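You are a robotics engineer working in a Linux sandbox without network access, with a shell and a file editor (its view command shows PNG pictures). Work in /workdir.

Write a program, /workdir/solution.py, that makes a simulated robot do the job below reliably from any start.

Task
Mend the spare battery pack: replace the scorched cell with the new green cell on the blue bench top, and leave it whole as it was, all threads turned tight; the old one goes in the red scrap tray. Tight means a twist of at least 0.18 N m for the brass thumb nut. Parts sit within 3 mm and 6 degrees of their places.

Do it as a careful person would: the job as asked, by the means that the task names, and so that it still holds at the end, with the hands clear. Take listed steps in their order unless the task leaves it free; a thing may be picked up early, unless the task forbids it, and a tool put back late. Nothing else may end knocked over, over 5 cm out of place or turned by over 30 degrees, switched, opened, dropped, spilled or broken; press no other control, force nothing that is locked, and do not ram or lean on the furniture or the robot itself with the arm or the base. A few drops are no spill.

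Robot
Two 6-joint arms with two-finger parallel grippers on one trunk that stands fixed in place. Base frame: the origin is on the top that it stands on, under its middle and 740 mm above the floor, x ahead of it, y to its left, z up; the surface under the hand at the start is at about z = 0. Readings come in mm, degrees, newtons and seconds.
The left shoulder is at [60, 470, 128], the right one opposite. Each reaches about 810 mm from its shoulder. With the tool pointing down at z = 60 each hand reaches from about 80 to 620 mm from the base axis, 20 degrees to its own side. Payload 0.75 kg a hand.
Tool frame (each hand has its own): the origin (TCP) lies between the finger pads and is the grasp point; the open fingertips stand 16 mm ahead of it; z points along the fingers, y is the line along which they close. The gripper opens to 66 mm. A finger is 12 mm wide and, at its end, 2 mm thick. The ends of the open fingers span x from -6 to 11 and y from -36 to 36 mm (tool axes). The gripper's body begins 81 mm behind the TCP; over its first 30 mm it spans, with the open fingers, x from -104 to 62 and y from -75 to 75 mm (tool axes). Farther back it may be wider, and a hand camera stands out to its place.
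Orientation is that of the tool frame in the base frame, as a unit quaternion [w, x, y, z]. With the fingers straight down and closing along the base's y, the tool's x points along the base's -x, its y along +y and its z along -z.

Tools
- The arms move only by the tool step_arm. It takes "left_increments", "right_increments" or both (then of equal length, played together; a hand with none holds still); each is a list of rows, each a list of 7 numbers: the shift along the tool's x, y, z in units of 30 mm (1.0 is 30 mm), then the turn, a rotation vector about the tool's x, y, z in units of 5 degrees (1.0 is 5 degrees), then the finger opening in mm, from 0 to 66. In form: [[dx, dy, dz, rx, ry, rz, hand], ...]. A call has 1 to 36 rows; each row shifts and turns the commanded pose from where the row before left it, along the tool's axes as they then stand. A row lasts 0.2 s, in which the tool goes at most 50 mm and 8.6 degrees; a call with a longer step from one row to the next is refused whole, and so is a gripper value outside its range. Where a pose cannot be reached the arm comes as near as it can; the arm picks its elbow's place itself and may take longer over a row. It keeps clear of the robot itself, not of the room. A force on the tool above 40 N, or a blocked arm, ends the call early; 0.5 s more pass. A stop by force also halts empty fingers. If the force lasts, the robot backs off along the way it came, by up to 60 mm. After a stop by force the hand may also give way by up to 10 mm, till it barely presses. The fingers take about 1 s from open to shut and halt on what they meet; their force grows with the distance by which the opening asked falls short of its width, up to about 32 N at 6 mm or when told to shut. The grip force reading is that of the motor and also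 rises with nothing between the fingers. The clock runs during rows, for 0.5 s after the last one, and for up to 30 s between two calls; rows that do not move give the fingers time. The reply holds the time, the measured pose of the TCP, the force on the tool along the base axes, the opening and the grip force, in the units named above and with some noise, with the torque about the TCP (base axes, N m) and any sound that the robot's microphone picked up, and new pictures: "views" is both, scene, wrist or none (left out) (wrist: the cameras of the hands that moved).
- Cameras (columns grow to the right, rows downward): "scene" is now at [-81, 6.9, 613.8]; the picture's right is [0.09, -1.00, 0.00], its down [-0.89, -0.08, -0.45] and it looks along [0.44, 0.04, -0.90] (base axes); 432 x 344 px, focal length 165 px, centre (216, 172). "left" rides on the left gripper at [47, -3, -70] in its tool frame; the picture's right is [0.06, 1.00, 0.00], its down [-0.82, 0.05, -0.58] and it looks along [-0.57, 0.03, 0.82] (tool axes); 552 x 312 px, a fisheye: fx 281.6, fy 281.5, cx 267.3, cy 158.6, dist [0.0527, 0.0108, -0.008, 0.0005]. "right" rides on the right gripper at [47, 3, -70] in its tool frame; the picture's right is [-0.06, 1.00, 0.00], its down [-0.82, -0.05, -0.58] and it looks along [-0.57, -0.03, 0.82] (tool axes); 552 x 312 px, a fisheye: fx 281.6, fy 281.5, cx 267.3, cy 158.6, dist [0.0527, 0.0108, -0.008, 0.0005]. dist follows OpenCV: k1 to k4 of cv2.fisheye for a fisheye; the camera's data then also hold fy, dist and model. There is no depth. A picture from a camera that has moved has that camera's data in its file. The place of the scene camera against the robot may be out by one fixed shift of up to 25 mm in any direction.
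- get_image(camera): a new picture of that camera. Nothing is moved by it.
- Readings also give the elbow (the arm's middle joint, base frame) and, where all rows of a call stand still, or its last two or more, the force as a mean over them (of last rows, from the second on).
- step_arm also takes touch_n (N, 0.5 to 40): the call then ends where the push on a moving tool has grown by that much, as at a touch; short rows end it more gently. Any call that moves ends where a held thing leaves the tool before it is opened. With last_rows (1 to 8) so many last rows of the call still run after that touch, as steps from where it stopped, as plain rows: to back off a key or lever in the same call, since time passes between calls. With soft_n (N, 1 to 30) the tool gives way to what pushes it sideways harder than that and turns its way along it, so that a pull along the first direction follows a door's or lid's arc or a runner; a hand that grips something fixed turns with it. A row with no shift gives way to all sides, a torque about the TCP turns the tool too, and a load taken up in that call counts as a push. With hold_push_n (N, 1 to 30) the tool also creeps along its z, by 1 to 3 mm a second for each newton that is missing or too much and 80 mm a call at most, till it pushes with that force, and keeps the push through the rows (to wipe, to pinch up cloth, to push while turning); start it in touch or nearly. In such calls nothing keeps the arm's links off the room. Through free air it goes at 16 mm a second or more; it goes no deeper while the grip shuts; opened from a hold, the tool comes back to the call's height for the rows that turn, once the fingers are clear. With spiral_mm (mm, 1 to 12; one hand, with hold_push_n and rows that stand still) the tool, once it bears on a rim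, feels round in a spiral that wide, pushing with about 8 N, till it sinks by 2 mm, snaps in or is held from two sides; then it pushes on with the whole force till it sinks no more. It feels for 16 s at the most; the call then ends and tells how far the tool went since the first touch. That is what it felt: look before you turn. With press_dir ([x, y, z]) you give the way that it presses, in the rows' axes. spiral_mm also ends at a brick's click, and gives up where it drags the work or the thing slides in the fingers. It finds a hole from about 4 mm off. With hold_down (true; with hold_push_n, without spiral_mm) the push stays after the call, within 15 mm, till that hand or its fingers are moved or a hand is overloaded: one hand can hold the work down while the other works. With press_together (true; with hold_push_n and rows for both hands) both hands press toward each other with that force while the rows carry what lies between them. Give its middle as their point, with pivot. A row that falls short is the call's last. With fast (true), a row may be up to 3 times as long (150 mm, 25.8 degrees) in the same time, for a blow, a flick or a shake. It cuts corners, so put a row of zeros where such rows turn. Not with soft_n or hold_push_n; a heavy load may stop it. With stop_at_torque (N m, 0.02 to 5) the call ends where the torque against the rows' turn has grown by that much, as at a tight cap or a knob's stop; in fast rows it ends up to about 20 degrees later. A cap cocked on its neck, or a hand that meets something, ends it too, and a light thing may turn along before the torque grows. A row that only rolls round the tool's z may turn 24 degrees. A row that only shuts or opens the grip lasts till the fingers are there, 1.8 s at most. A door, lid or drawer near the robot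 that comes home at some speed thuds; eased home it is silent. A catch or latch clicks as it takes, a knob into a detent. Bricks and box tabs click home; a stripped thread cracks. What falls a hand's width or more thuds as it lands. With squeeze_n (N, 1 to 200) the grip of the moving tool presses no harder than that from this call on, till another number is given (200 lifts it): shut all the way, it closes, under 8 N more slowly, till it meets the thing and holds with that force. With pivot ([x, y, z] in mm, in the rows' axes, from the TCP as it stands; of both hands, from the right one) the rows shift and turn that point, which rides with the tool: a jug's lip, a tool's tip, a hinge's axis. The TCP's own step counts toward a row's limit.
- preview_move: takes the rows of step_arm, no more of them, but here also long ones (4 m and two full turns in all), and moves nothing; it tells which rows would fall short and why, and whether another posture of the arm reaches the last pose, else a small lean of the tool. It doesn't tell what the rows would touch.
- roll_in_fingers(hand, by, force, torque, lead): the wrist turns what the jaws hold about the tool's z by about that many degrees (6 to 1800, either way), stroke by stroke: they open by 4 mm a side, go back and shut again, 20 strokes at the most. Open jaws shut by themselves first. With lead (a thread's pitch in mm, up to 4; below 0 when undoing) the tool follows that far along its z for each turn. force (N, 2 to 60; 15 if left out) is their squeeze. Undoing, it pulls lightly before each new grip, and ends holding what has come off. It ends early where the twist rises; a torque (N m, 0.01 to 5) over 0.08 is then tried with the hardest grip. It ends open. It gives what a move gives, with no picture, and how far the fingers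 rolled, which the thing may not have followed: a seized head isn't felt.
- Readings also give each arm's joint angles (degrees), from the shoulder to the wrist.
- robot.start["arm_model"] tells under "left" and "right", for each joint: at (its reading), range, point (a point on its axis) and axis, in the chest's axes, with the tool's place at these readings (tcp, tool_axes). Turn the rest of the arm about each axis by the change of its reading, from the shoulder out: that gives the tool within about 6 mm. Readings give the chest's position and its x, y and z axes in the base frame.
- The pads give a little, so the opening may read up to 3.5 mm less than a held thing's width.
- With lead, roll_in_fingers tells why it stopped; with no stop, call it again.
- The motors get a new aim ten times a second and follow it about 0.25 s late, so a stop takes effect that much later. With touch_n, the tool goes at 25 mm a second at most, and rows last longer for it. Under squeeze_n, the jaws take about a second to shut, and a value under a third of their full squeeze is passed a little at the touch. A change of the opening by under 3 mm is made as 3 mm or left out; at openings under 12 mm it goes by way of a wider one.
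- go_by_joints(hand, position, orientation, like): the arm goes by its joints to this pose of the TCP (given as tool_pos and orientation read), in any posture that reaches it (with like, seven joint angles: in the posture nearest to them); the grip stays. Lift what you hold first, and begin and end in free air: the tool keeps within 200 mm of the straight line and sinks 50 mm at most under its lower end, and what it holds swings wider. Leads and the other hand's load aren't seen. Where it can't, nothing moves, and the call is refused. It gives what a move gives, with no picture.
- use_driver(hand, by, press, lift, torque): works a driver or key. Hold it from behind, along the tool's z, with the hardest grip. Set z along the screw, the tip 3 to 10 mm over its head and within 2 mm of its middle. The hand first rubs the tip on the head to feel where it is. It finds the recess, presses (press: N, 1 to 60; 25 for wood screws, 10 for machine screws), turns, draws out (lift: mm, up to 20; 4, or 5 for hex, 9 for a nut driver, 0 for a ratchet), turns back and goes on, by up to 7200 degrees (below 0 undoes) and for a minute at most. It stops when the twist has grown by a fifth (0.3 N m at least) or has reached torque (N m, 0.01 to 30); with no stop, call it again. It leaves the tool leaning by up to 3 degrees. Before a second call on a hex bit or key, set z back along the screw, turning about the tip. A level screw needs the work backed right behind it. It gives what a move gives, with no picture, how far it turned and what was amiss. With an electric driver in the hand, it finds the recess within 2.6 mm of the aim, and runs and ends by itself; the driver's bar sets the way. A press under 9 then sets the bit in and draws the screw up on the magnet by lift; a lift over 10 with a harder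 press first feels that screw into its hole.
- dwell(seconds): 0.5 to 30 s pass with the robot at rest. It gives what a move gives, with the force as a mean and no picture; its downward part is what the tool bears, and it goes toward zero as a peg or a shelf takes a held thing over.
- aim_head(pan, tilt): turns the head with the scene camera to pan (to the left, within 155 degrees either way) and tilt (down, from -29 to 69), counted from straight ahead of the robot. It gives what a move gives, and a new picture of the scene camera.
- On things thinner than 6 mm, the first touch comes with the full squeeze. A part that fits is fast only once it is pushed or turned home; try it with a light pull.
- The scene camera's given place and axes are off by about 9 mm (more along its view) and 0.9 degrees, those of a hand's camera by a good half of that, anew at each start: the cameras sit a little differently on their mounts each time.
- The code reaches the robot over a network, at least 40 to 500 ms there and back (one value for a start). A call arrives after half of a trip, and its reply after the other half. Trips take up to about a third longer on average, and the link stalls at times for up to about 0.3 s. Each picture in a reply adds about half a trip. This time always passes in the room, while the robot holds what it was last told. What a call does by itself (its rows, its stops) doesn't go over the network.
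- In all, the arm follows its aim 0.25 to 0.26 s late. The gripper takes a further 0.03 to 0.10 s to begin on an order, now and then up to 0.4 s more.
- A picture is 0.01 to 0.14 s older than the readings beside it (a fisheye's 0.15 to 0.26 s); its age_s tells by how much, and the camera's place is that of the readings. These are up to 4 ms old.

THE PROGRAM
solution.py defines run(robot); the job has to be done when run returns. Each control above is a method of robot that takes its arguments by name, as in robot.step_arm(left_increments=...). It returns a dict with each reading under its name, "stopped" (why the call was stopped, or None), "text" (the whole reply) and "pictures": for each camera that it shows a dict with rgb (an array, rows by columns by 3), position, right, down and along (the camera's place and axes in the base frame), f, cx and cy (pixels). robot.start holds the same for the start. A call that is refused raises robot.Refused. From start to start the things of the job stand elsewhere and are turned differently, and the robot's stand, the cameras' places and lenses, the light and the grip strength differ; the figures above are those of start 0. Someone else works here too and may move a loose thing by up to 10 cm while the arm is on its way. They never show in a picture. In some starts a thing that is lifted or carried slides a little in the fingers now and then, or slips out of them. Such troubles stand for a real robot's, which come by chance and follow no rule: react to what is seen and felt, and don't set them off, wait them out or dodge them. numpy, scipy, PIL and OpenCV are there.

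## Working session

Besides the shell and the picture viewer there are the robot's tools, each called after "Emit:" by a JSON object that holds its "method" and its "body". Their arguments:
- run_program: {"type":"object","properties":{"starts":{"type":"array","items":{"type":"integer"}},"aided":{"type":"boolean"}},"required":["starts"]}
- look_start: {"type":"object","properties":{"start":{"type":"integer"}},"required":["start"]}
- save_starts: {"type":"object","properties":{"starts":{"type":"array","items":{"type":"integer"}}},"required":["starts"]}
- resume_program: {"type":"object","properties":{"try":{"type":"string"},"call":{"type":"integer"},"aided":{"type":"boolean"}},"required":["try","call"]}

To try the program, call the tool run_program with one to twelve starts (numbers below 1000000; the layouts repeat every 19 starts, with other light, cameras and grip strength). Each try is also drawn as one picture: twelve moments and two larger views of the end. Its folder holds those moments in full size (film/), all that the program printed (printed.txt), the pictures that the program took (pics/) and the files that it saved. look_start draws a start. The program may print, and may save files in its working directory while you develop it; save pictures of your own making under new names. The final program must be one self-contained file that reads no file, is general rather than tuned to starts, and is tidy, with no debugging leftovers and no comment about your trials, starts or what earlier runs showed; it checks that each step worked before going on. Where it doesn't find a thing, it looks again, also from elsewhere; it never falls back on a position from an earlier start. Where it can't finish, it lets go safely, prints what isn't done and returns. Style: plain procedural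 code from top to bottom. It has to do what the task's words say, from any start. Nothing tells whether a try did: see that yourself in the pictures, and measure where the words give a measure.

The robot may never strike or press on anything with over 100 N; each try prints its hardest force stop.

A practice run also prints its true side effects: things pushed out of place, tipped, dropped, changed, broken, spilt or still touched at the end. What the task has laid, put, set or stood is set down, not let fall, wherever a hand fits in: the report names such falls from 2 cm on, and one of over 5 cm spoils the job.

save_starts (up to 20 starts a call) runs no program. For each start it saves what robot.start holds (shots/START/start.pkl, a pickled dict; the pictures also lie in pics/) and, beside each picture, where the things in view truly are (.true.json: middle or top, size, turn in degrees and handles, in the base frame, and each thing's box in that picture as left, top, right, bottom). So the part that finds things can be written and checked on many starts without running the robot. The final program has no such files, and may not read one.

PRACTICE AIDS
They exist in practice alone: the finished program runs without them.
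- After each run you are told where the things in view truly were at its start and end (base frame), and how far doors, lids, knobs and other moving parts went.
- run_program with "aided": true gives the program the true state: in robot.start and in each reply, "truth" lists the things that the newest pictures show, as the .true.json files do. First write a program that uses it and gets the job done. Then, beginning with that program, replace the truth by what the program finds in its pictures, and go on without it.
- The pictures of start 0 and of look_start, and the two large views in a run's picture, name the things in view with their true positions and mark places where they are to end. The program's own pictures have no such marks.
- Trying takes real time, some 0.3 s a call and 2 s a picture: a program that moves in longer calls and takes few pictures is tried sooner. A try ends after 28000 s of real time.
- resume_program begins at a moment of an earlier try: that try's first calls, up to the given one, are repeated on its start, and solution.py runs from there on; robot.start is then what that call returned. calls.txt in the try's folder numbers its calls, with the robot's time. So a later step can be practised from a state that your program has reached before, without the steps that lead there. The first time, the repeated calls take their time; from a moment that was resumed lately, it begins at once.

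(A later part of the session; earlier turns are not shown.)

```bash
cd /workdir; cat src/d_arm.py src/e_vision.py src/f_find.py
```

```text
# ------------------------------------------------------------------ the arms
# An arm's errors are twelve numbers: six for the joints' readings and six for the camera's mount.

JOINTS = [0, 1, 3, 4, 5, 6]
JOINT_DOUBT = (1.0, 1.0, 1.0, 2.5, 2.5, 4.0)
MOUNT_DOUBT = (4.0, 4.0, 6.0, 0.35, 0.35, 0.35)


def new_arm(robot, name):
    start = robot.start
    model, lens = start["arm_model"][name], start["pictures"][name]
    chest = np.array(start["chest position"])
    axes = np.array(model["axis"])[JOINTS]
    arm = Record(robot=robot, name=name, axes=axes / norm(axes, axis=1, keepdims=True),
                 points=np.array(model["point"])[JOINTS] + chest,
                 home=np.array(model["at"])[JOINTS], limits=np.array(model["range"])[JOINTS],
                 home_tool=pose(model["tcp"] + chest, squared(model["tool_axes"]).T),
                 errors=np.zeros(12), doubt=np.diag(np.r_[JOINT_DOUBT, MOUNT_DOUBT, np.ones(6)] ** 2),
                 trim=np.zeros(6), tracking=False, opening=66.0, load=None, hold=None)
    arm.shoulder = arm.points[1]
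    take_readings(arm, start)
    arm.aim, arm.last_view = arm.joints, arm.joints
    camera = pose(lens["position"], squared([lens["right"], lens["down"], lens["along"]]).T)
    arm.mount = inv(forward(arm, arm.joints)) @ camera
    return arm


def chain(arm, joints):
    """The tool's pose, and how it shifts and turns for a degree of each joint."""
    moved, axes, points = np.eye(4), [], []
    for axis, point, angle in zip(arm.axes, arm.points, joints - arm.home):
        axes.append(moved[:3, :3] @ axis)
        points.append(placed(moved, point))
        turn = rotation(axis * angle)
        moved = moved @ pose(point - turn @ point, turn)
    tool = moved @ arm.home_tool
    return tool, np.c_[np.radians(np.cross(axes, tool[:3, 3] - points)), axes].T


def forward(arm, joints):
    return chain(arm, joints)[0]


def gap(base, other):
    """The shift and turn from one pose to another, along the base frame's axes."""
    return np.r_[other[:3, 3] - base[:3, 3], rotation_vector(other[:3, :3] @ base[:3, :3].T)]


def take_readings(arm, reply):
    """Blend the rounded joint angles with the tool's pose into finer angles."""
    w, x, y, z = reply[arm.name + "_orientation"]
    read = pose(reply[arm.name + "_tool_pos"], Rotation.from_quat([x, y, z, w]).as_matrix())
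    joints = np.array(reply[arm.name + "_joint angles"])[JOINTS]
    tool, slopes = chain(arm, joints)
    weights = 1 / np.repeat([0.08, 0.05, 0.035], [3, 3, 6])
    arm.joints = joints + np.linalg.lstsq(np.vstack([slopes, np.eye(6)]) * weights[:, None],
                                          np.r_[gap(tool, read), np.zeros(6)] * weights, rcond=None)[0]
    arm.width = reply[arm.name + "_gripper_width"]
    arm.twist = np.dot(reply[arm.name + "_torque"], tool[:3, 2])
    arm.stopped = reply.get("stopped")


def tool_now(arm):
    return forward(arm, arm.joints + arm.errors[:6])


def mount_of(arm, errors=None):
    return nudged(arm.mount, (arm.errors if errors is None else errors)[6:12])


def camera_of(arm, picture, errors=None):
    errors = arm.errors if errors is None else errors
    return forward(arm, picture.joints + errors[:6]) @ mount_of(arm, errors)


def joints_for(arm, goal):
    """The joint readings at which the tool truly has this pose, with the elbow up; None out of reach."""
    joints = np.array([bearing(arm, goal[:3, 3]) * arm.axes[0, 2], 0, 80, 0, 95, 0.0])
    turn = forward(arm, joints)[:3, :3].T @ goal[:3, :3]
    joints[5] = -np.degrees(np.arctan2(turn[1, 0] - turn[0, 1], turn[0, 0] + turn[1, 1]))
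    weights = np.repeat([1.0, 3.0], 3)
    for _ in range(40):
        tool, slopes = chain(arm, joints)
        miss, slopes = gap(tool, goal) * weights, slopes * weights[:, None]
        if norm(miss) < 0.01:
            return wrapped(joints - arm.errors[:6])
        step = np.linalg.solve(slopes.T @ slopes + 0.003 * np.eye(6), slopes.T @ miss)
        joints = joints + step * min(1, 20 / abs(step).max())
    return None


def bearing(arm, point):
    return np.degrees(np.arctan2(point[1] - arm.shoulder[1], point[0] - arm.shoulder[0]))


def radius_of(arm, point):
    return norm(np.asarray(point)[..., :2] - arm.shoulder[:2], axis=-1)


def strain_of(arm, goal):
    """0 for a comfortable pose, more for one near full stretch or a joint's end."""
    joints = joints_for(arm, goal)
    if joints is None:
        return 1000.0
    stretch = norm(placed(goal, (0, 0, -200)) - arm.shoulder)
    beyond = np.maximum(arm.limits[:, 0] + 8 - joints, joints - arm.limits[:, 1] + 8)
    return max(stretch - 565, 0) + 10 * np.maximum(beyond, 0).sum()

# ------------------------------------------------------------------ pictures

def colour_maps(rgb):
    """For each colour a map that is 1 where the picture has it, balanced on the blue bench top."""
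    red, green, blue = np.log(rgb + 6).transpose(2, 0, 1)
    warm, cool, light = red - green, blue - green, green - np.log(125)
    bench = (cool - warm > 0.2) & (abs(warm + 0.22) < 0.22) & (cool < 0.4) & (light > -0.7)
    if bench.mean() > 0.04:
        warm = warm - np.median(warm[bench]) - 0.22
        cool = cool - np.median(cool[bench]) + 0.13
        light = light - np.median(green[bench]) + np.log(125)
    plain = (abs(warm) < 0.2) & (abs(cool) < 0.22) & (cool - warm < 0.23)
    return {"blue": (cool - warm > 0.23) & (cool > 0.02) & (warm > -0.5) & (light > -0.9),
            "yellow": (cool < np.where(light > 0.35, -0.25, -0.75)) & (warm > -0.15) & (warm < 0.6),
            "green": (warm < -0.5) & (cool < -0.1),
            "red": (warm > 0.7) & (cool > -0.5),
            "brown": (warm > -0.03) & (warm < 0.8) & (light < -0.4),
            "grey": plain & (light > -0.95) & (light < 0.25),
            "dark": (abs(warm) < 0.3) & (abs(cool) < 0.3) & (light < -0.55)}


def finger_lines(width, side):
    """A finger's outline as its camera sees it: root, two corners of the tip, knuckle, housing."""
    corners = np.array([(-40.0, 2.0, -108.0), (-0.3, 0.0, 15.3), (8.7, 0.0, 16.0), (22.0, 17.7, -38.9),
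                        (22.0, 150.0, -38.9)])
    return (corners + (0, width / 2, 0)) * (1, side, 1)


def finger_edges(width):
    points, directions = [], []
    for side in (-1, 1):
        root, far, near, knuckle, _ = finger_lines(width, side)
        for start, end, length in ((far, root, 35), (far, near, 8), (near, knuckle, 45)):
            direction = (end - start) / norm(end - start)
            steps = np.arange(1.0, length, length / 14)
            points.append(start + steps[:, None] * direction)
            directions.append(np.tile(direction, (len(steps), 1)))
    points = np.vstack(points)
    return points, np.vstack(directions), np.ones(len(points))


def mask_fingers(arm, picture):
    """Mark the part of the picture that the fingers leave clear."""
    covered = np.zeros(picture.rgb.shape[:2], np.uint8)
    for side in (-1, 1):
        corners = finger_lines(picture.width, side)
        line = np.vstack([np.linspace(a, b, 20) for a, b in zip(corners, corners[1:])])
        pixels = project(picture, placed(inv(mount_of(arm)), line))
        beyond = [(side * 2000, pixels[-1, 1]), (side * 2000, 2000), (pixels[0, 0], 2000)]
        cv2.fillPoly(covered, [np.vstack([pixels, beyond]).astype(np.int32)], 1)
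    picture.clear = 1 - cv2.dilate(covered, np.ones((7, 7), np.uint8)).astype(np.float32)
    picture.clear[[0, 1, -2, -1]] = picture.clear[:, [0, 1, -2, -1]] = 0


def new_picture(arm, lens):
    rgb = cv2.GaussianBlur(np.asarray(lens["rgb"], np.float32), (0, 0), 0.7)
    picture = Record(lens=lens, rgb=rgb, colours=colour_maps(rgb), joints=arm.joints, width=arm.width)
    mask_fingers(arm, picture)
    return picture


def calibrate_mount(arm, pictures):
    """Find the camera's place on the hand from the dark fingers, which stand alike in all pictures."""
    blend = Record(lens=pictures[0].lens, rgb=np.max([p.rgb for p in pictures], 0),
                   clear=np.ones_like(pictures[0].clear))
    edges = points, directions, _ = finger_edges(pictures[0].width)
    brightness = cv2.GaussianBlur(np.minimum(blend.rgb[..., 2], 110), (0, 0), 2)
    inside = placed(inv(arm.mount), points)
    inward = np.cross(inside, directions @ arm.mount[:3, :3])
    inward *= (np.sign((inward @ arm.mount[:3, :3].T)[:, 1] * points[:, 1]) / norm(inward, axis=1))[:, None]
    shifts = np.mgrid[-15:15.1:1.5, -15:15.1:1.5, -21:21.1:3].reshape(3, -1).T
    sides = [sample(brightness, project(blend, inside + step * inward - shifts[:, None])) for step in (-1, 1)]
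    start = np.r_[shifts[abs(sides[0] - sides[1]).sum(1).argmax()], 0, 0, 0]
    fit = fit_edges(blend, lambda eye: edges, lambda state: inv(nudged(arm.mount, state)),
                    np.zeros(6), np.diag(MOUNT_DOUBT) ** 2, start)
    if fit.share > 0.5:
        arm.errors[6:], arm.doubt[6:12, 6:12] = fit.state, fit.covariance + np.diag([0.09] * 3 + [0] * 3)
        for picture in pictures:
            mask_fingers(arm, picture)
    return fit.share > 0.5

# ------------------------------------------------------------------ finding things

def new_thing(name, shape, turns):
    """turns: through how many degrees about the upright the thing has to be sought."""
    return Record(name=name, shape=shape, turns=turns, pose=None, spot=None,
                  doubt=np.array([8, 8, 1.5, 0.6, 0.6, 4]))


def colour_probes(shape):
    """Points that should and should not show a colour: (colour, points, weight) for each group."""
    groups = []
    for b in shape:
        if b.colour is None:
            continue
        plan, normals = outline(b, b.half.sum() / 7)
        inside = np.vstack([plan - 3 * normals, (plan[::2] - b.middle) * (0.8, 0.4) + b.middle])
        inset = min(3, (b.top - b.bottom) / 4)
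        for z in (b.bottom + inset, b.top - inset):
            for ring, weight in ((inside, 1.0), (plan + 5 * normals, -0.5)):
                groups.append((b.colour, np.c_[ring, np.full(len(ring), z)], weight / len(ring)))
    return groups


def telling(shape, colour, points, weight, eye):
    """Which probes tell something from this eye: inner ones not hidden, outer ones off the outline."""
    shown = np.ones(len(points), bool)
    for b in shape:
        if b.top > b.bottom and (b.colour == colour) == (weight < 0):
            shown &= ~hidden_by(b, points if weight > 0 else 3 * points - 2 * eye, eye)
    return points[shown]


def colour_votes(picture, colour, pixels):
    """1 where the colour shows, -1 where it does not and 0 where nothing can be seen."""
    return sample((2 * picture.colours[colour].astype(np.float32) - 1) * picture.clear, pixels)


def colour_match(picture, shape, relative):
    """How well the colours agree with a shape at a pose in the camera's axes, from -1 to 1."""
    agreed, seen = 0.0, 1e-6
    for colour, points, weight in colour_probes(shape):
        points = telling(shape, colour, points, weight, inv(relative)[:3, 3])
        if len(points):
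            pixels = project(picture, placed(relative, points))
            agreed += weight * colour_votes(picture, colour, pixels).sum()
            seen += abs(weight) * sample(picture.clear, pixels).sum()
    return agreed / seen


def search(picture, camera, thing, around, span, count=3):
    """The likeliest poses of a thing by its colours, shifted by up to span and turned from a pose."""
    cell = 2.0 if span < 130 else 4.0
    reach, size = int(140 / cell), 2 * int(span / cell) + 1
    steps = (np.arange(size + 2 * reach) - reach - size // 2) * cell
    yaws = np.arange(0, max(thing.turns, 1), 4.0) - thing.turns // 8 * 4
    scores, total, layers = np.zeros((len(yaws), size, size), np.float32), 1e-6, {}
    origin, attitude = flat(*around[:3, 3]), pose(turn=around[:3, :3])
    for colour, points, weight in colour_probes(thing.shape):
        if weight > 0:
            points = telling(thing.shape, colour, points, weight, 1e5 * around[2, :3])
        points = placed(attitude, points)
        total += abs(weight) * len(points)
        turned = np.rint([placed(flat(0, 0, 0, yaw), points)[:, :2] / cell for yaw in yaws]).astype(int) + reach
        for k, height in enumerate(np.rint(points[:, 2] / 3) * 3):
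            if (colour, height) not in layers:
                plane = np.stack(np.broadcast_arrays(steps[:, None], steps, height), -1)
                layers[colour, height] = colour_votes(
                    picture, colour, project(picture, placed(inv(camera) @ origin, plane)))
            layer = layers[colour, height] * np.float32(weight)
            for score, (i, j) in zip(scores, turned[:, k]):
                score += layer[i:i + size, j:j + size]
    steps = steps[reach:reach + size]
    best = scores.max(0) / total - 0.1 * np.hypot(steps[:, None], steps) / span
    poses = []
    while len(poses) < count and best.max() > 0.05:
        i, j = np.unravel_index(best.argmax(), best.shape)
        poses.append(origin @ flat(steps[i], steps[j], 0, yaws[scores[:, i, j].argmax()]) @ attitude)
        best[np.hypot(steps[:, None] - steps[i], steps - steps[j]) < 14] = -1
    return poses


def rated(picture, shape, fit, relative):
    fit.relative, fit.colour = relative, colour_match(picture, shape, relative)
    enough = fit.support > np.clip(shape[0].half[0], 18, 30)
    fit.good = enough and fit.share > 0.5 and fit.colour > 0.4 or fit.share > 0.66 and fit.support > 40
    fit.merit = fit.support * (0.7 + max(fit.colour, 0))
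    return fit


def fit_thing(arm, picture, thing, place, tracked=False):
    """Fit a thing's pose, and with it the arm's errors, to a picture."""
    doubt = arm.doubt.copy()
    if not tracked:
        upright = np.kron(np.eye(2), place[:3, :3])
        doubt[12:], doubt[:, 12:] = 0, 0
        doubt[12:, 12:] = upright.T @ np.diag(thing.doubt ** 2) @ upright
    moved = norm((picture.joints - arm.last_view)[:5])
    doubt += np.diag(np.r_[np.full(6, 0.0004 + 0.00001 * moved ** 2), np.zeros(6), 0.04, 0.04, 0, 0, 0, 0.01])

    def seen_from(state):
        return inv(camera_of(arm, picture, state)) @ nudged(place, state[12:])

    fit = fit_edges(picture, lambda eye: visible_edges(thing.shape, eye), seen_from,
                    np.r_[arm.errors, np.zeros(6)], doubt, reaches=NEAR_REACHES if tracked else WIDE_REACHES)
    fit.pose, fit.tracked = nudged(place, fit.state[12:]), tracked
    return rated(picture, thing.shape, fit, seen_from(fit.state))


def locate(arm, picture, thing, span=110, around=None):
    """Update a thing's pose from a picture, if it shows there. Views of the pack also calibrate the arm."""
    is_pack, around = thing.name == "pack", thing.pose if around is None else around
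    starts = search(picture, camera_of(arm, picture), thing, around, span) if span else []
    fits = [fit_thing(arm, picture, thing, place) for place in starts]
    if fits and thing.turns == 180:
        first = max(fits, key=lambda f: f.merit)
        long = thing.shape[0].half[0] > 80
        variant = flat(slide_to_edges(picture, thing.shape, first.relative), 0) if long else flat(0, 0, 0, 90)
        fits.append(fit_thing(arm, picture, thing, first.pose @ variant))
    if thing.pose is not None:
        fits.append(fit_thing(arm, picture, thing, thing.pose, is_pack and arm.tracking))
        fits[-1].merit *= 1.15
    fit = max((f for f in fits if f.good), key=lambda f: f.merit, default=None)
    log_fits(arm, picture, thing, fits, fit)  #DEV
    if fit and is_pack:
        arm.errors, arm.doubt, arm.last_view, arm.tracking = fit.state[:12], fit.covariance, picture.joints, True
    if fit:
        thing.pose = camera_of(arm, picture) @ fit.relative
    return fit is not None


def locate_load(arm, picture):
    """Update how the held thing sits in the fingers: as before, slid down, or swung between the pads."""
    shape, camera = arm.load.shape, inv(mount_of(arm))
    down = np.r_[-tool_now(arm)[2, :3] * (1, 0, 1), 0, 0, 0]

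    def seen_from(state):
        return camera @ pose(state[:3], state[3:]) @ arm.hold

    def attempt(doubt, start=None):
        fit = fit_edges(picture, lambda eye: visible_edges(shape, eye, 1.5), seen_from, np.zeros(6), doubt, start)
        return rated(picture, shape, fit, seen_from(fit.state))

    fits = [attempt(0.7 ** 2 * np.eye(6))]
    fits[0].merit *= 1.15
    if fits[0].share < 0.75 or norm(fits[0].state) > 1.2:
        swing = 4.0 if arm.load.turns == 180 else 1.2
        loose = np.diag([1.2, 0.7, 1.2, 0.7, swing, 0.7]) ** 2 + 5 ** 2 * np.outer(down, down)
        fits += [attempt(loose, slide * down + (0, 0, 0, 0, pitch, 0))
                 for slide in (0, -4, 4, 8) for pitch in (0, -1.5 * swing, 1.5 * swing)]
    fit = max((f for f in fits if f.good), key=lambda f: f.merit, default=None)
    log_hold(arm, picture, fits, fit)  #DEV
    if fit:
        arm.hold = inv(camera) @ fit.relative
    return fit is not None


def mask_load(arm, picture):
    covered = np.zeros(picture.clear.shape, np.uint8)
    relative = inv(mount_of(arm)) @ arm.hold
    for b in arm.load.shape:
        plan, _ = outline(b, 8)
        for z in np.linspace(b.bottom, b.top, int((b.top - b.bottom) / 6) + 2):
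            pixels = project(picture, placed(relative, np.c_[plan, np.full(len(plan), z)]))
            cv2.fillPoly(covered, [np.clip(pixels, -3000, 3000).astype(np.int32)], 1)
    picture.clear = picture.clear * (1 - cv2.dilate(covered, np.ones((9, 9), np.uint8)))
```

```bash
cd /workdir; cat src/g_motion.py src/h_survey.py
```

```text
# ------------------------------------------------------------------ moving

# How far each joint stays behind its aim, in degrees: by its friction, and for each 100 mm of the hand's lever.
FRICTION = np.array([0.11, 0.089, 0.203, 0.12, 0.26, 0.06])
LEVER_FRICTION = np.array([0, 0.146, 0.096, 0, 0, 0])
LEVER_SAG = np.array([0, 0.221, 0.157, 1.94, 0.535, 0])


class Trouble(Exception):
    """A step could not be done."""


class Dropped(Trouble):
    """A thing has left the fingers; the arguments are a message, the arm and the thing."""


def holds(arm, name):
    return -4.5 < arm.width - GRIPS[name].width < 2.0


def heed(arm, reply):
    """Take in a reply, and notice a stop or a lost load."""
    take_readings(arm, reply)
    if arm.stopped:
        arm.aim = arm.joints
    log_call(arm, reply)  #DEV
    if arm.load is not None and not holds(arm, arm.load.name):
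        thing, arm.load = arm.load, None
        thing.pose = tool_now(arm) @ arm.hold
        raise Dropped(f"the {thing.name} slipped out of the {arm.name} hand", arm, thing)
    return reply


def play(arm, rows, **options):
    rows = [[float(value) for value in row] for row in rows]
    return heed(arm, arm.robot.step_arm(**{arm.name + "_increments": rows}, **options))


def still(arm, count=1):
    return [[0, 0, 0, 0, 0, 0, arm.opening]] * count


def roll_rows(arm, angle):
    count = int(abs(angle) / 23.5) + 1
    return [[0, 0, 0, 0, 0, angle / count / 5, arm.opening]] * count


def set_opening(arm, opening, **options):
    if opening != arm.opening or options:
        arm.opening = opening
        play(arm, still(arm), **options)


def look(arm):
    return new_picture(arm, play(arm, still(arm), views="wrist")["pictures"][arm.name])


def reach_for(arm, goal):
    joints = joints_for(arm, goal)
    if joints is None:
        raise Trouble(f"the {arm.name} arm cannot reach {np.round(goal[:3, 3])}")
    return joints


def lead_for(arm, wanted):
    """How far beyond some joint angles to aim so that the joints come to rest on them."""
    tool, slopes = chain(arm, wanted)
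    lever = (np.degrees(slopes[:3].T) + np.cross(slopes[3:].T, -160 * tool[:3, 2]))[:, 2] / 100
    sense = np.clip((wanted - arm.joints) / 0.1, -1, 1)
    return LEVER_SAG * lever + (FRICTION + LEVER_FRICTION * abs(lever)) * sense + arm.trim


def hop(arm, wanted):
    """A short move by the joints, which repeats more exactly than rows do."""
    aim = wanted + lead_for(arm, wanted)
    goal = forward(arm, aim)
    x, y, z, w = Rotation.from_matrix(goal[:3, :3]).as_quat().tolist()
    try:
        reply = arm.robot.go_by_joints(hand=arm.name, position=goal[:3, 3].tolist(), orientation=[w, x, y, z],
                                       like=np.insert(aim, 2, 0).tolist())
    except arm.robot.Refused:
        log_note('REFUSED hop')  #DEV
        follow(arm, arm.aim, aim, 8.0)
    else:
        arm.aim = aim
        heed(arm, reply)


def path_poses(arm, start, end, count):
    """Poses on a line between two postures, bent round the trunk and the shoulder, rolling evenly."""
    first, last = forward(arm, start)[:3, 3], forward(arm, end)[:3, 3]
    poses = []
    for part in np.linspace(0, 1, count + 1):
        point = first + part * (last - first)
        for centre, room in ((np.zeros(2), 165), (arm.shoulder[:2], 240)):
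            room = min(room, norm(first[:2] - centre), norm(last[:2] - centre))
            point[:2] = centre + (point[:2] - centre) * max(1, room / norm(point[:2] - centre))
        between = forward(arm, start + part * (end - start))
        swing = rotation((0, 0, bearing(arm, point) - bearing(arm, between[:3, 3])))
        poses.append(pose(point, swing @ between[:3, :3]))
    return poses


def follow(arm, start, end, pace):
    """Lead the aim to one posture and on to another, by pace mm a row at most."""
    count, steps = 1, None
    while steps is None or norm(steps[1:, :3], axis=1).max() > pace or norm(steps[1:, 3:], axis=1).max() > 8:
        poses = [forward(arm, arm.aim), *path_poses(arm, start, end, count)]
        steps = np.array([difference(a, b) for a, b in zip(poses, poses[1:])])
        count += 1 + count // 8
    rows = [[*step[:3] / 30, *step[3:] / 5, arm.opening] for step in steps]
    arm.aim = end
    for first in range(0, len(rows), 36):
        play(arm, rows[first:first + 36])
        if arm.stopped:
            break
    if abs(arm.aim - arm.joints).max() > 4:
        arm.aim = arm.joints


def travel(arm, goal, pace=30.0):
    """Go straight to a pose."""
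    wanted, arm.trim = reach_for(arm, goal), np.zeros(6)
    for _ in range(2):
        lead = lead_for(arm, wanted)
        follow(arm, arm.joints + lead, wanted + lead, pace)
        if abs(wanted - arm.joints).max() < 3:
            return
        if "force" in (arm.stopped or ""):
            break
    raise Trouble(f"the {arm.name} arm is held up on its way")


def shift(arm, offset, pace=15.0):
    travel(arm, flat(*offset) @ tool_now(arm), pace)


def miss_of(arm, goal, points):
    """How far the farthest of some points that ride with the tool is from its place, across the upright."""
    offsets = placed(tool_now(arm), points) - placed(goal, points)
    return max(norm(offsets[:, :2], axis=1).max(), abs(offsets[:, 2]).max() / 2)


def settle(arm, goal, tolerance, points=((0, 0, 0),)):
    """Bring the tool exactly onto a pose in free air."""
    wanted = reach_for(arm, goal)
    if abs(wanted - arm.joints).max() > 8:
        travel(arm, goal, 20.0)
    for attempt in range(8):
        if miss_of(arm, goal, points) < tolerance * (1 + 0.1 * attempt):
            break
        hop(arm, wanted)
        arm.trim = np.clip(arm.trim + 0.3 * np.clip(wanted - arm.joints, -0.5, 0.5), -0.4, 0.4)
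    log_settle(arm, goal, points, attempt)  #DEV


def glide(arm, goal, step=18.0):
    """Go to a pose in short hops till something is in the way; returns how far the tool stays short."""
    way = goal[:3, 3] - tool_now(arm)[:3, 3]
    direction, count = way / (norm(way) + 1e-9), int(norm(way) / step) + 1
    for left in np.linspace(1, 0, count + 1)[1:]:
        waypoint = flat(*(-left * way)) @ goal
        hop(arm, reach_for(arm, waypoint))
        if gap(tool_now(arm), waypoint)[:3] @ direction > 3.0 or arm.stopped:
            break
    log_settle(arm, goal, ((0, 0, 0),), 'glide')  #DEV
    return gap(tool_now(arm), goal)[:3] @ direction

# ------------------------------------------------------------------ getting to know the bench

SAFE_HEIGHT = 155.0
GRID_STEP = 5.0
GRID = np.mgrid[-350:650:GRID_STEP, -1000:1000:GRID_STEP].transpose(1, 2, 0)
LOOKOUTS = ((285, 350, 0), (250, 250, -95), (210, 290, 180))
MORE_LOOKOUTS = ((230, 120, -90), (280, 420, 70), (150, 220, -150), (300, 200, -30))


def lookout(arm, x, y, yaw):
    side = np.sign(arm.shoulder[1])
    return tool_pose((x, side * y, 305), side * yaw)


def go_home(arm):
    move_over(arm, lookout(arm, 290, 440, 0))


def move_over(arm, goal):
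    """Go to a pose; for more than a short way, pass over everything that stands on the bench."""
    here = tool_now(arm)
    height = SAFE_HEIGHT + max(0 if arm.load is None else here[2, 3] - (here @ arm.hold)[2, 3], 16)
    if norm(gap(here, goal)[:2]) > 25 or norm(gap(here, goal)[3:]) > 20:
        if here[2, 3] < height - 3:
            shift(arm, (0, 0, height - here[2, 3]), 20.0)
        if goal[2, 3] < height - 3:
            travel(arm, raised(goal, height - goal[2, 3]))
    travel(arm, goal)


def viewpoint(arm, target, roll, offset, height):
    """A pose near a point from which the camera sees it just ahead of the fingertips."""
    swing = bearing(arm, target)
    spot = placed(flat(*target[:2], 0, swing), (*offset, 0))[:2] - arm.shoulder[:2]
    spot = arm.shoulder[:2] + spot * np.clip(norm(spot), 260, 440) / norm(spot)
    tool = tool_pose((*spot * max(1, 170 / norm(spot)), height), swing + roll)
    sight = tool[:3, :3] @ rotation((0, -24, 0))[:, 2]
    toward = target - placed(tool, arm.mount[:3, 3])
    axis = np.cross(sight, toward / norm(toward))
    return pose(tool[:3, 3], rotation(np.degrees(axis)) @ tool[:3, :3])


def seek(arm, thing, around=None):
    """Look for a thing from above its last place, then all over the arm's side; a second view must agree."""
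    around = thing.pose if around is None else around
    views = [viewpoint(arm, around[:3, 3], roll, (-30, 0), 270) for roll in (0, 70)]
    for view in views + [lookout(arm, *spot) for spot in LOOKOUTS + MORE_LOOKOUTS]:
        if strain_of(arm, view) > 15:
            continue
        move_over(arm, view)
        picture = look_past_load(arm)
        if locate(arm, picture, thing, 120, around) or locate(arm, picture, thing, 420, around):
            move_over(arm, viewpoint(arm, thing.pose[:3, 3], -30, (-30, 20), 240))
            if locate(arm, look_past_load(arm), thing, 40):
                return
    raise Trouble(f"the {thing.name} cannot be found")


def survey(job, arm):
    """Calibrate the arm on its own fingers and on the pack, and map the free bench top."""
    set_opening(arm, 66.0)
    pictures, pack = [], job.pack
    for number, spot in enumerate(LOOKOUTS + MORE_LOOKOUTS, 1):
        travel(arm, lookout(arm, *spot), 45.0)
        pictures.append(look(arm))
        if number >= len(LOOKOUTS) and calibrate_mount(arm, pictures):
            break
    else:
        raise Trouble(f"the {arm.name} camera does not show its fingers")
    middle = flat(190, 130)
    if pack.pose is None and not any(locate(arm, picture, pack, 320, middle) for picture in pictures):
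        seek(arm, pack, middle)
    for roll, offset, height in ((-20, (-70, 0), 285), (-100, (-10, -70), 250), (-35, (-120, -90), 230),
                                 (35, (-120, 90), 275), (100, (0, 60), 245), (40, (-20, 0), 220)):
        view = viewpoint(arm, placed(pack.pose, (0, 0, 90)), roll, offset, height)
        if strain_of(arm, view) < 15:
            travel(arm, view, 45.0)
            pictures.append(look(arm))
            locate(arm, pictures[-1], pack)
    for picture in pictures:
        points = placed(inv(camera_of(arm, picture)), np.dstack([GRID, np.zeros(GRID.shape[:2])]))
        job.free |= (colour_votes(picture, "blue", project(picture, points)) > 0.9) & (norm(points, axis=2) < 700)


def grid_cells(points):
    cells = np.rint((points[..., :2] - GRID[0, 0]) / GRID_STEP).astype(int)
    return np.clip(cells, 0, np.array(GRID.shape[:2]) - 1)


def footprint(shape, place):
    plan, _ = outline(shape[0], 28)
    corners = np.vstack([np.c_[plan, np.full(len(plan), z)] for z in (shape[0].bottom, shape[0].top)])
    return np.unique(placed(place, corners)[:, :2].round(), axis=0)


def room_map(job, standing):
    """For each cell of the bench map, the distance to its edge or to one of these (thing, pose) pairs."""
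    free = np.pad(job.free[1:-1, 1:-1], 1).astype(np.uint8)
    for thing, place in standing:
        corners = grid_cells(footprint(thing.shape, place))
        cv2.fillConvexPoly(free, cv2.convexHull(corners[:, ::-1].astype(np.int32)), 0)
    return cv2.distanceTransform(free, cv2.DIST_L2, 5) * GRID_STEP


def best_spot(job, arm, thing, standing, pull):
    """A score and the best pose on the bench for a thing and the gripper over it, drawn a little one way."""
    hold = arm.hold if thing is arm.load else inv(top_grip(thing.name, 0, 10))
    rest = np.eye(4) if abs(hold[2, 2]) > 0.7 else raised(LYING, 16)
    grip, foot = rest @ inv(hold), footprint(thing.shape, rest)
    body = placed(grip, np.mgrid[-104:63:41.5, -75:76:37.5, -81:-80].reshape(3, -1).T)[:, :2]
    body *= 0.6 if thing.name == "hood" else 0.9
    tall = [(other, place) for other, place in standing
            if max(b.top for b in other.shape) > grip[2, 3] + 50 and (thing.name, other.name) != ("nut", "hood")]
    room, headroom = room_map(job, standing), room_map(job, tall)
    spots = GRID[::2, ::2][room[::2, ::2] > 35]
    from_trunk = norm(spots - np.clip(spots, (-200, 0), (0, 0)), axis=1)
    spots = spots[(abs(radius_of(arm, spots) - 330) < 125) & (from_trunk > 195)
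                  & (spots[:, 1] * np.sign(arm.shoulder[1]) > 90)]
    bearings, awkward = bearing(arm, spots.T), 0.04 * abs(radius_of(arm, spots) - 320)
    best = (-np.inf, -np.inf, None)
    for yaw in range(0, 360, 15) if len(spots) else ():
        turned = flat(0, 0, 0, yaw)
        clear, above = (area[tuple(grid_cells(spots[:, None] + points @ turned[:2, :2].T).T)].min(0)
                        for area, points in ((room, foot), (headroom, body)))
        roll = abs(wrapped(heading(turned @ grip) + 180 - bearings))
        score = np.minimum(clear, 45) + np.minimum(above, 25) - awkward - 0.04 * roll
        score[(clear < 24) | (above < 8) | (roll > 150)] = -np.inf
        k = (score + spots @ pull).argmax()
        if score[k] + spots[k] @ pull > best[0]:
            best = (score[k] + spots[k] @ pull, score[k], flat(*spots[k], 0, yaw) @ rest)
    return best[1:]


def free_spot(job, arm):
    """A pose on the bench for the held thing that leaves room for the parts still to come off."""
    things = [thing for thing in [*job.parts.values(), *job.nuts] if thing is not arm.load]
    waiting = [part for part in job.parts.values() if part.spot is not None and arm is job.left]
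    queue = sorted([arm.load, *waiting], key=lambda thing: -thing.shape[0].half.prod())
    best, best_score, chance = None, -np.inf, np.random.default_rng(0)
    for attempt in range(40):
        standing = [(thing, thing.pose) for thing in [job.pack, *things] if thing.spot is None]
        worst = np.inf
        for thing in queue:
            score, place = best_spot(job, arm, thing, standing, chance.normal(0, 0.1, 2) * (attempt > 0))
            worst = min(worst, score)
            if worst <= best_score:
                break
            standing.append((thing, place))
        else:
            best, best_score = next(place for thing, place in standing if thing is arm.load), worst
        if best_score > 58:
            break
    if best is None:
        raise Trouble(f"the bench has no room for the {arm.load.name}")
    log_note('spot', arm.load.name, best[:2, 3], heading(best), best_score, attempt)  #DEV
    return best
```

```bash
cd /workdir; cat src/i_handle.py src/j_nuts.py
```

```text
# ------------------------------------------------------------------ handling parts

# Shifts (along, across) and turns with which a part that does not go in is tried again.
FEELS = ((0, 0, 0), (0, 0, 0), (1.1, 0, 0), (-1.1, 0, 0), (0, 0, 0), (0, 1.1, 0), (0, -1.1, 0), (0, 0, 0.7),
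         (0, 0, 0), (0, 0, -0.7), (1.4, 1.4, 0), (-1.4, -1.4, 0), (1.4, -1.4, 0), (-1.4, 1.4, 0), (2.3, 0, 0),
         (-2.3, 0, 0), (0, 2.3, 0), (0, -2.3, 0))


def dress_pack(job):
    """Give the pack the shape that it has with the parts now on it."""
    inner = [disc(16, CUP_TOP, 83.4, x=x, weight=0.2) for k, x in enumerate(SLOT_X) if k != job.empty_slot]
    shape = BASE + inner
    for name in ("spacer", "board", "hood"):
        part = job.parts[name]
        if part.spot is not None:
            shape = (BASE if name == "hood" else shape) + lifted(part.shape, SEAT[name], weight=0.25)
    for nut in job.nuts:
        if nut.spot is not None:
            shape = shape + lifted(NUT, nut.spot[2, 3], nut.spot[0, 3], weight=0.5)
    job.pack.shape = shape
    job.left.tracking = job.right.tracking = False


def key_points(thing):
    return np.array([(x, 0, 8) for x in STUD_X] if thing.turns == 180 else [(0, 0, 0)], float)


def top_grip(name, yaw, pitch):
    """The tool's pose in a thing's axes when it holds it from above."""
    return tool_pose((0, 0, GRIPS[name].height), yaw, pitch) @ pose((-2.5, 0, 0))


def best_grip(arm, name, place, lift):
    """The grip along a thing's length that the arm reaches best, there and lifted."""
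    grips = [top_grip(name, yaw, pitch) for yaw in (0, 180) for pitch in ((10, 18) if name == "hood" else (0, 10, 18))]

    def cost(grip):
        goal = place @ grip
        strain = strain_of(arm, goal) + strain_of(arm, raised(goal, lift))
        return strain + (0.05 * abs(joints_for(arm, goal)[5]) if strain < 1000 else 0) + 30 * abs(grip[2, 0])

    return min(grips, key=cost)


def refresh(job, arm, thing, picture):
    """Update a thing's pose from a picture, by way of the pack if it sits there."""
    if thing.spot is None:
        return locate(arm, picture, thing)
    found = locate(arm, picture, job.pack)
    thing.pose = job.pack.pose @ thing.spot
    return found


def approach(job, arm, thing, grip, clearance):
    """Bring the open hand round a thing, looking at it anew on the way. grip() is its pose in the thing's axes."""
    for _ in range(6):
        if thing.spot is not None:
            thing.pose = job.pack.pose @ thing.spot
        goal = thing.pose @ grip()
        move_over(arm, raised(goal, clearance + 45))
        if not refresh(job, arm, thing, look(arm)):
            seek(arm, thing if thing.spot is None else job.pack)
            continue
        if norm(gap(goal, thing.pose @ grip())[:3]) > 20:
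            continue
        for _ in range(3):
            goal = thing.pose @ grip()
            settle(arm, raised(goal, clearance), 1.5)
            if not refresh(job, arm, thing, look(arm)):
                break
            miss = norm(gap(goal, thing.pose @ grip())[:3])
            if miss < 2.5 and glide(arm, thing.pose @ grip()) < 3:
                settle(arm, thing.pose @ grip(), 0.8)
                return
            if not 2.5 <= miss <= 10:
                break
        shift(arm, (0, 0, 40))
    raise Trouble(f"the hand does not get round the {thing.name}")


def close_on(arm, thing):
    opening = arm.opening
    set_opening(arm, 0.0, squeeze_n=200)
    if not holds(arm, thing.name):
        set_opening(arm, opening)
        return False
    arm.load, arm.hold = thing, inv(tool_now(arm)) @ thing.pose
    return True


def look_past_load(arm):
    """Take a picture, see from it how a held thing sits, and mask that out."""
    picture = look(arm)
    if arm.load is not None:
        locate_load(arm, picture)
        mask_load(arm, picture)
    return picture


def respin(arm, grip):
    """Count a round load's turn about its own axis so that the hand has this grip on it."""
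    arm.hold = arm.hold @ flat(0, 0, 0, -heading(grip @ arm.hold))


def release(arm):
    """Let go of the load where it is and rise clear of it."""
    thing, arm.load = arm.load, None
    thing.pose = tool_now(arm) @ arm.hold
    kind = GRIPS[thing.name]
    set_opening(arm, kind.opening)
    shift(arm, (0, 0, kind.top - kind.height + 70))


def pick(job, arm, thing, grip):
    """Take a standing thing up and lift it clear."""
    kind = GRIPS[thing.name]
    set_opening(arm, max(kind.opening, 56))
    for _ in range(3):
        approach(job, arm, thing, grip, kind.top - kind.height + 26)
        if close_on(arm, thing):
            lift_off(job, arm)
            return
        shift(arm, (0, 0, 40))
    raise Trouble(f"the {thing.name} cannot be gripped")


def lift_off(job, arm):
    thing = arm.load
    look_past_load(arm)
    on_pack, thing.spot = thing.spot is not None, None
    if on_pack and "cell" in thing.name:
        job.empty_slot = job.slot
    if on_pack:
        dress_pack(job)
    shift(arm, (0, 0, STUD_TOP + 22 - thing.pose[2, 3] if on_pack else 30), 12.0)
    look_past_load(arm)


def set_down(arm, place):
    """Lower the load onto a place and let go; False, with the load still held, if something is in the way."""
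    move_over(arm, raised(place @ inv(arm.hold), 32))
    look_past_load(arm)
    if glide(arm, raised(place @ inv(arm.hold), -1.0), 12.0) > 7:
        shift(arm, (0, 0, 30))
        return False
    release(arm)
    return True


def park(job, arm):
    """Set the load down on a free piece of the bench."""
    thing = arm.load
    for _ in range(3):
        place = free_spot(job, arm)
        if set_down(arm, place):
            thing.roll = wrapped(heading(tool_now(arm)) + 180 - bearing(arm, place[:3, 3]))
            if not locate(arm, look(arm), thing):
                seek(arm, thing)
            return
        job.free &= norm(GRID - place[:2, 3], axis=2) > 60
    raise Trouble(f"the {thing.name} cannot be set down")


def sight_pack(job, arm, spot, height):
    """With the load in hand, find the pack afresh from over the place where the load goes."""
    for attempt in range(6):
        goal = raised(job.pack.pose @ spot @ inv(arm.hold), height)
        views = [goal @ pose((-22, 0, 0))]
        if arm.load.turns == 180:
            views = [pose(goal[:3, 3], rotation((0, 0, roll)) @ goal[:3, :3]) @ pose((15, 0, 0)) for roll in (65, -65)]
            views.sort(key=lambda view: strain_of(arm, view) - norm(placed(view, (-104, 0, 0))[:2]).clip(0, 150))
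        before = job.pack.pose
        move_over(arm, raised(views[attempt % len(views)], 10 * attempt))
        if locate(arm, look_past_load(arm), job.pack) and norm(gap(before, job.pack.pose)[:2]) < 15:
            return
    raise Trouble(f"the pack does not show beside the {arm.load.name}")


def lagging(arm, place):
    """How far the held thing, by a fresh picture, stays above a pose at its higher end."""
    look_past_load(arm)
    points = key_points(arm.load)
    log_note('lag', (placed(tool_now(arm) @ arm.hold, points) - placed(place, points)).ravel())  #DEV
    return (placed(tool_now(arm) @ arm.hold, points) - placed(place, points))[:, 2].max()


def lower_in(arm, place):
    """One try at lowering the load all the way onto a pose; False where it is held up."""
    def tool_at(height):
        return raised(place @ inv(arm.hold), height)

    entry, points = GRIPS[arm.load.name].entry, placed(arm.hold, key_points(arm.load))
    if (tool_now(arm) @ arm.hold)[2, 3] > place[2, 3] + entry + 30:
        settle(arm, tool_at(STUD_TOP + 6 - place[2, 3]), 1.2, points)
        if glide(arm, tool_at(entry + 8), 22.0) > 3:
            return False
        look_past_load(arm)
    settle(arm, tool_at(entry + 3), 0.55, points)
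    for height in (entry - 5, 0) if entry > 5 else (0,):
        glide(arm, tool_at(height - 1))
        if lagging(arm, raised(place, height)) > 2.2:
            return False
    return True


def insert(job, arm, spot):
    """Put the held part onto its seat in the pack, feeling for the way in, and let go."""
    thing = arm.load
    entry, over = GRIPS[thing.name].entry, STUD_TOP + 16 - spot[2, 3]
    for number, (along, across, yaw) in enumerate(FEELS):
        if number % 4 == 0:
            sight_pack(job, arm, spot, over + 10)
            travel(arm, raised(job.pack.pose @ spot @ inv(arm.hold), over))
            look_past_load(arm)
        if lower_in(arm, job.pack.pose @ spot @ flat(along, across, 0, yaw)):
            release(arm)
            thing.spot = spot
            return
        log_note('blocked', number)  #DEV
        low = (tool_now(arm) @ arm.hold)[2, 3] - spot[2, 3]
        shift(arm, (0, 0, over - low if number % 4 == 3 or low > entry + 8 else entry + 8 - low), 10.0)
        look_past_load(arm)
    raise Trouble(f"the {thing.name} does not go onto its seat")


def sits_right(job, arm, thing):
    """Does a picture show the part on its seat?"""
    dress_pack(job)
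    for _ in range(2):
        picture = look(arm)
        if refresh(job, arm, thing, picture):
            seat = thing.pose
            if locate(arm, picture, thing, 0):
                offsets = placed(thing.pose, key_points(thing)) - placed(seat, key_points(thing))
                log_note('sits', thing.name, offsets.ravel())  #DEV
                if abs(offsets).max() < 2.8:
                    return True
        move_over(arm, viewpoint(arm, thing.pose[:3, 3], 40, (-30, 0), 230))
    return False

# ------------------------------------------------------------------ the thumb nuts

TIGHT_READING = 0.30


def nut_arm(job, stud_x):
    point = placed(job.pack.pose, (stud_x, 0, 0))
    left, right = radius_of(job.left, point), radius_of(job.right, point)
    return job.left if left < 480 or left < right else job.right


def rolled_grip(arm, nut, roll):
    """The grip on a nut's axis at which the last joint reads about roll."""
    yaw = bearing(arm, nut.pose[:3, 3]) + roll + arm.errors[5] - heading(nut.pose)
    return tool_pose((0, 0, GRIPS["nut"].height), yaw)


def roll_range(arm, nut):
    """The widest span of the last joint over which the gripper's body keeps clear of the trunk."""
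    rolls = np.arange(-155, 156, 5.0)
    trunk = np.array([inv(nut.pose @ rolled_grip(arm, nut, roll))[:2, 3] for roll in rolls])
    clear = norm(trunk - np.clip(trunk, (-90, -55), (50, 55)), axis=1) > 40
    ends = np.flatnonzero(np.diff(np.r_[False, clear, False])).reshape(-1, 2)
    if not len(ends):
        raise Trouble("a nut is too near the robot's trunk")
    first, last = ends[np.diff(ends).argmax()]
    return rolls[first], rolls[last - 1]


def nut_height(job, arm, nut):
    """Rise off a nut on its stud and measure by a picture how high it sits; None if it is not there."""
    def support(height):
        nut.spot = flat(nut.stud_x, 0, height)
        dress_pack(job)
        return fit_thing(arm, picture, job.pack, job.pack.pose).support

    shift(arm, (0, 0, 30))
    picture = look(arm)
    height = max(np.arange(SEAT["nut"], NUT_REST + 0.1), key=support)
    support(height)
    log_note('nut height', height)  #DEV
    if refresh(job, arm, nut, picture) and colour_match(picture, NUT, inv(camera_of(arm, picture)) @ nut.pose) > 0.6:
        return height
    return None


def turn_nut(job, arm, nut, turns):
    """Turn a nut stroke by stroke, down the stud if turns > 0; True once the twist rises on the way down."""
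    low, high = roll_range(arm, nut)
    set_opening(arm, 56.0)
    approach(job, arm, nut, lambda: rolled_grip(arm, nut, high if turns > 0 else low), 22)
    stroke, height = np.sign(turns) * (high - low), nut.spot[2, 3]
    for _ in range(int(np.ceil(360 * turns / stroke))):
        set_opening(arm, 0.0, squeeze_n=25)
        if not holds(arm, "nut"):
            set_opening(arm, 42.0)
            return False
        play(arm, roll_rows(arm, stroke), **({"stop_at_torque": 0.1} if turns > 0 else {}))
        if arm.stopped:
            set_opening(arm, 38.0)
            nut.spot = flat(nut.spot[0, 3], 0, height)
            return turns > 0
        sink = height - np.clip(height - stroke / 360, SEAT["nut"], NUT_REST)
        height, arm.opening = height - sink, 38.0
        play(arm, still(arm) + [[0, 0, sink / 30, 0, 0, 0, arm.opening]] + roll_rows(arm, -stroke))
        arm.aim = arm.joints if arm.stopped else reach_for(
            arm, raised(forward(arm, arm.aim + arm.errors[:6]), -sink))
    nut.spot = flat(nut.spot[0, 3], 0, height)
    return False


def unscrew(job, arm, nut):
    for _ in range(4):
        turn_nut(job, arm, nut, nut.spot[2, 3] - NUT_REST - 0.7)
        height = nut_height(job, arm, nut)
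        if height is not None and height > NUT_REST - 1.2:
            return
    raise Trouble("a nut does not come undone")


def tighten(job, arm, nut):
    """Twist a seated nut in small steps, with the hardest grip, until the reading shows it tight."""
    low, high = roll_range(arm, nut)
    set_opening(arm, 56.0)
    approach(job, arm, nut, lambda: rolled_grip(arm, nut, min(high, (low + high) / 2 + 40)), 22)
    for _ in range(4):
        start, most = tool_now(arm), 0.0
        set_opening(arm, 0.0, squeeze_n=200)
        for _ in range(20):
            play(arm, roll_rows(arm, 3) + still(arm, 3))
            arm.aim = arm.joints if arm.stopped else arm.aim - (0, 0, 0, 0, 0, 3)
            most = max(most, -arm.twist)
            log_note('twist', round(arm.twist, 2), arm.joints[5], arm.width)  #DEV
            if most >= TIGHT_READING or most > 0.2 and -arm.twist < most - 0.08 or arm.stopped:
                break
        set_opening(arm, 38.0)
        if most >= TIGHT_READING:
            return True
        travel(arm, start)
    return most > 0.25


def screw_down(job, arm, nut):
    for _ in range(4):
        seated = turn_nut(job, arm, nut, nut.spot[2, 3] - SEAT["nut"] + 2.0)
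        height = nut_height(job, arm, nut)
        if seated and height is not None and height < SEAT["nut"] + 1.5 and tighten(job, arm, nut):
            shift(arm, (0, 0, 45))
            return
    raise Trouble("a nut does not turn tight")
```

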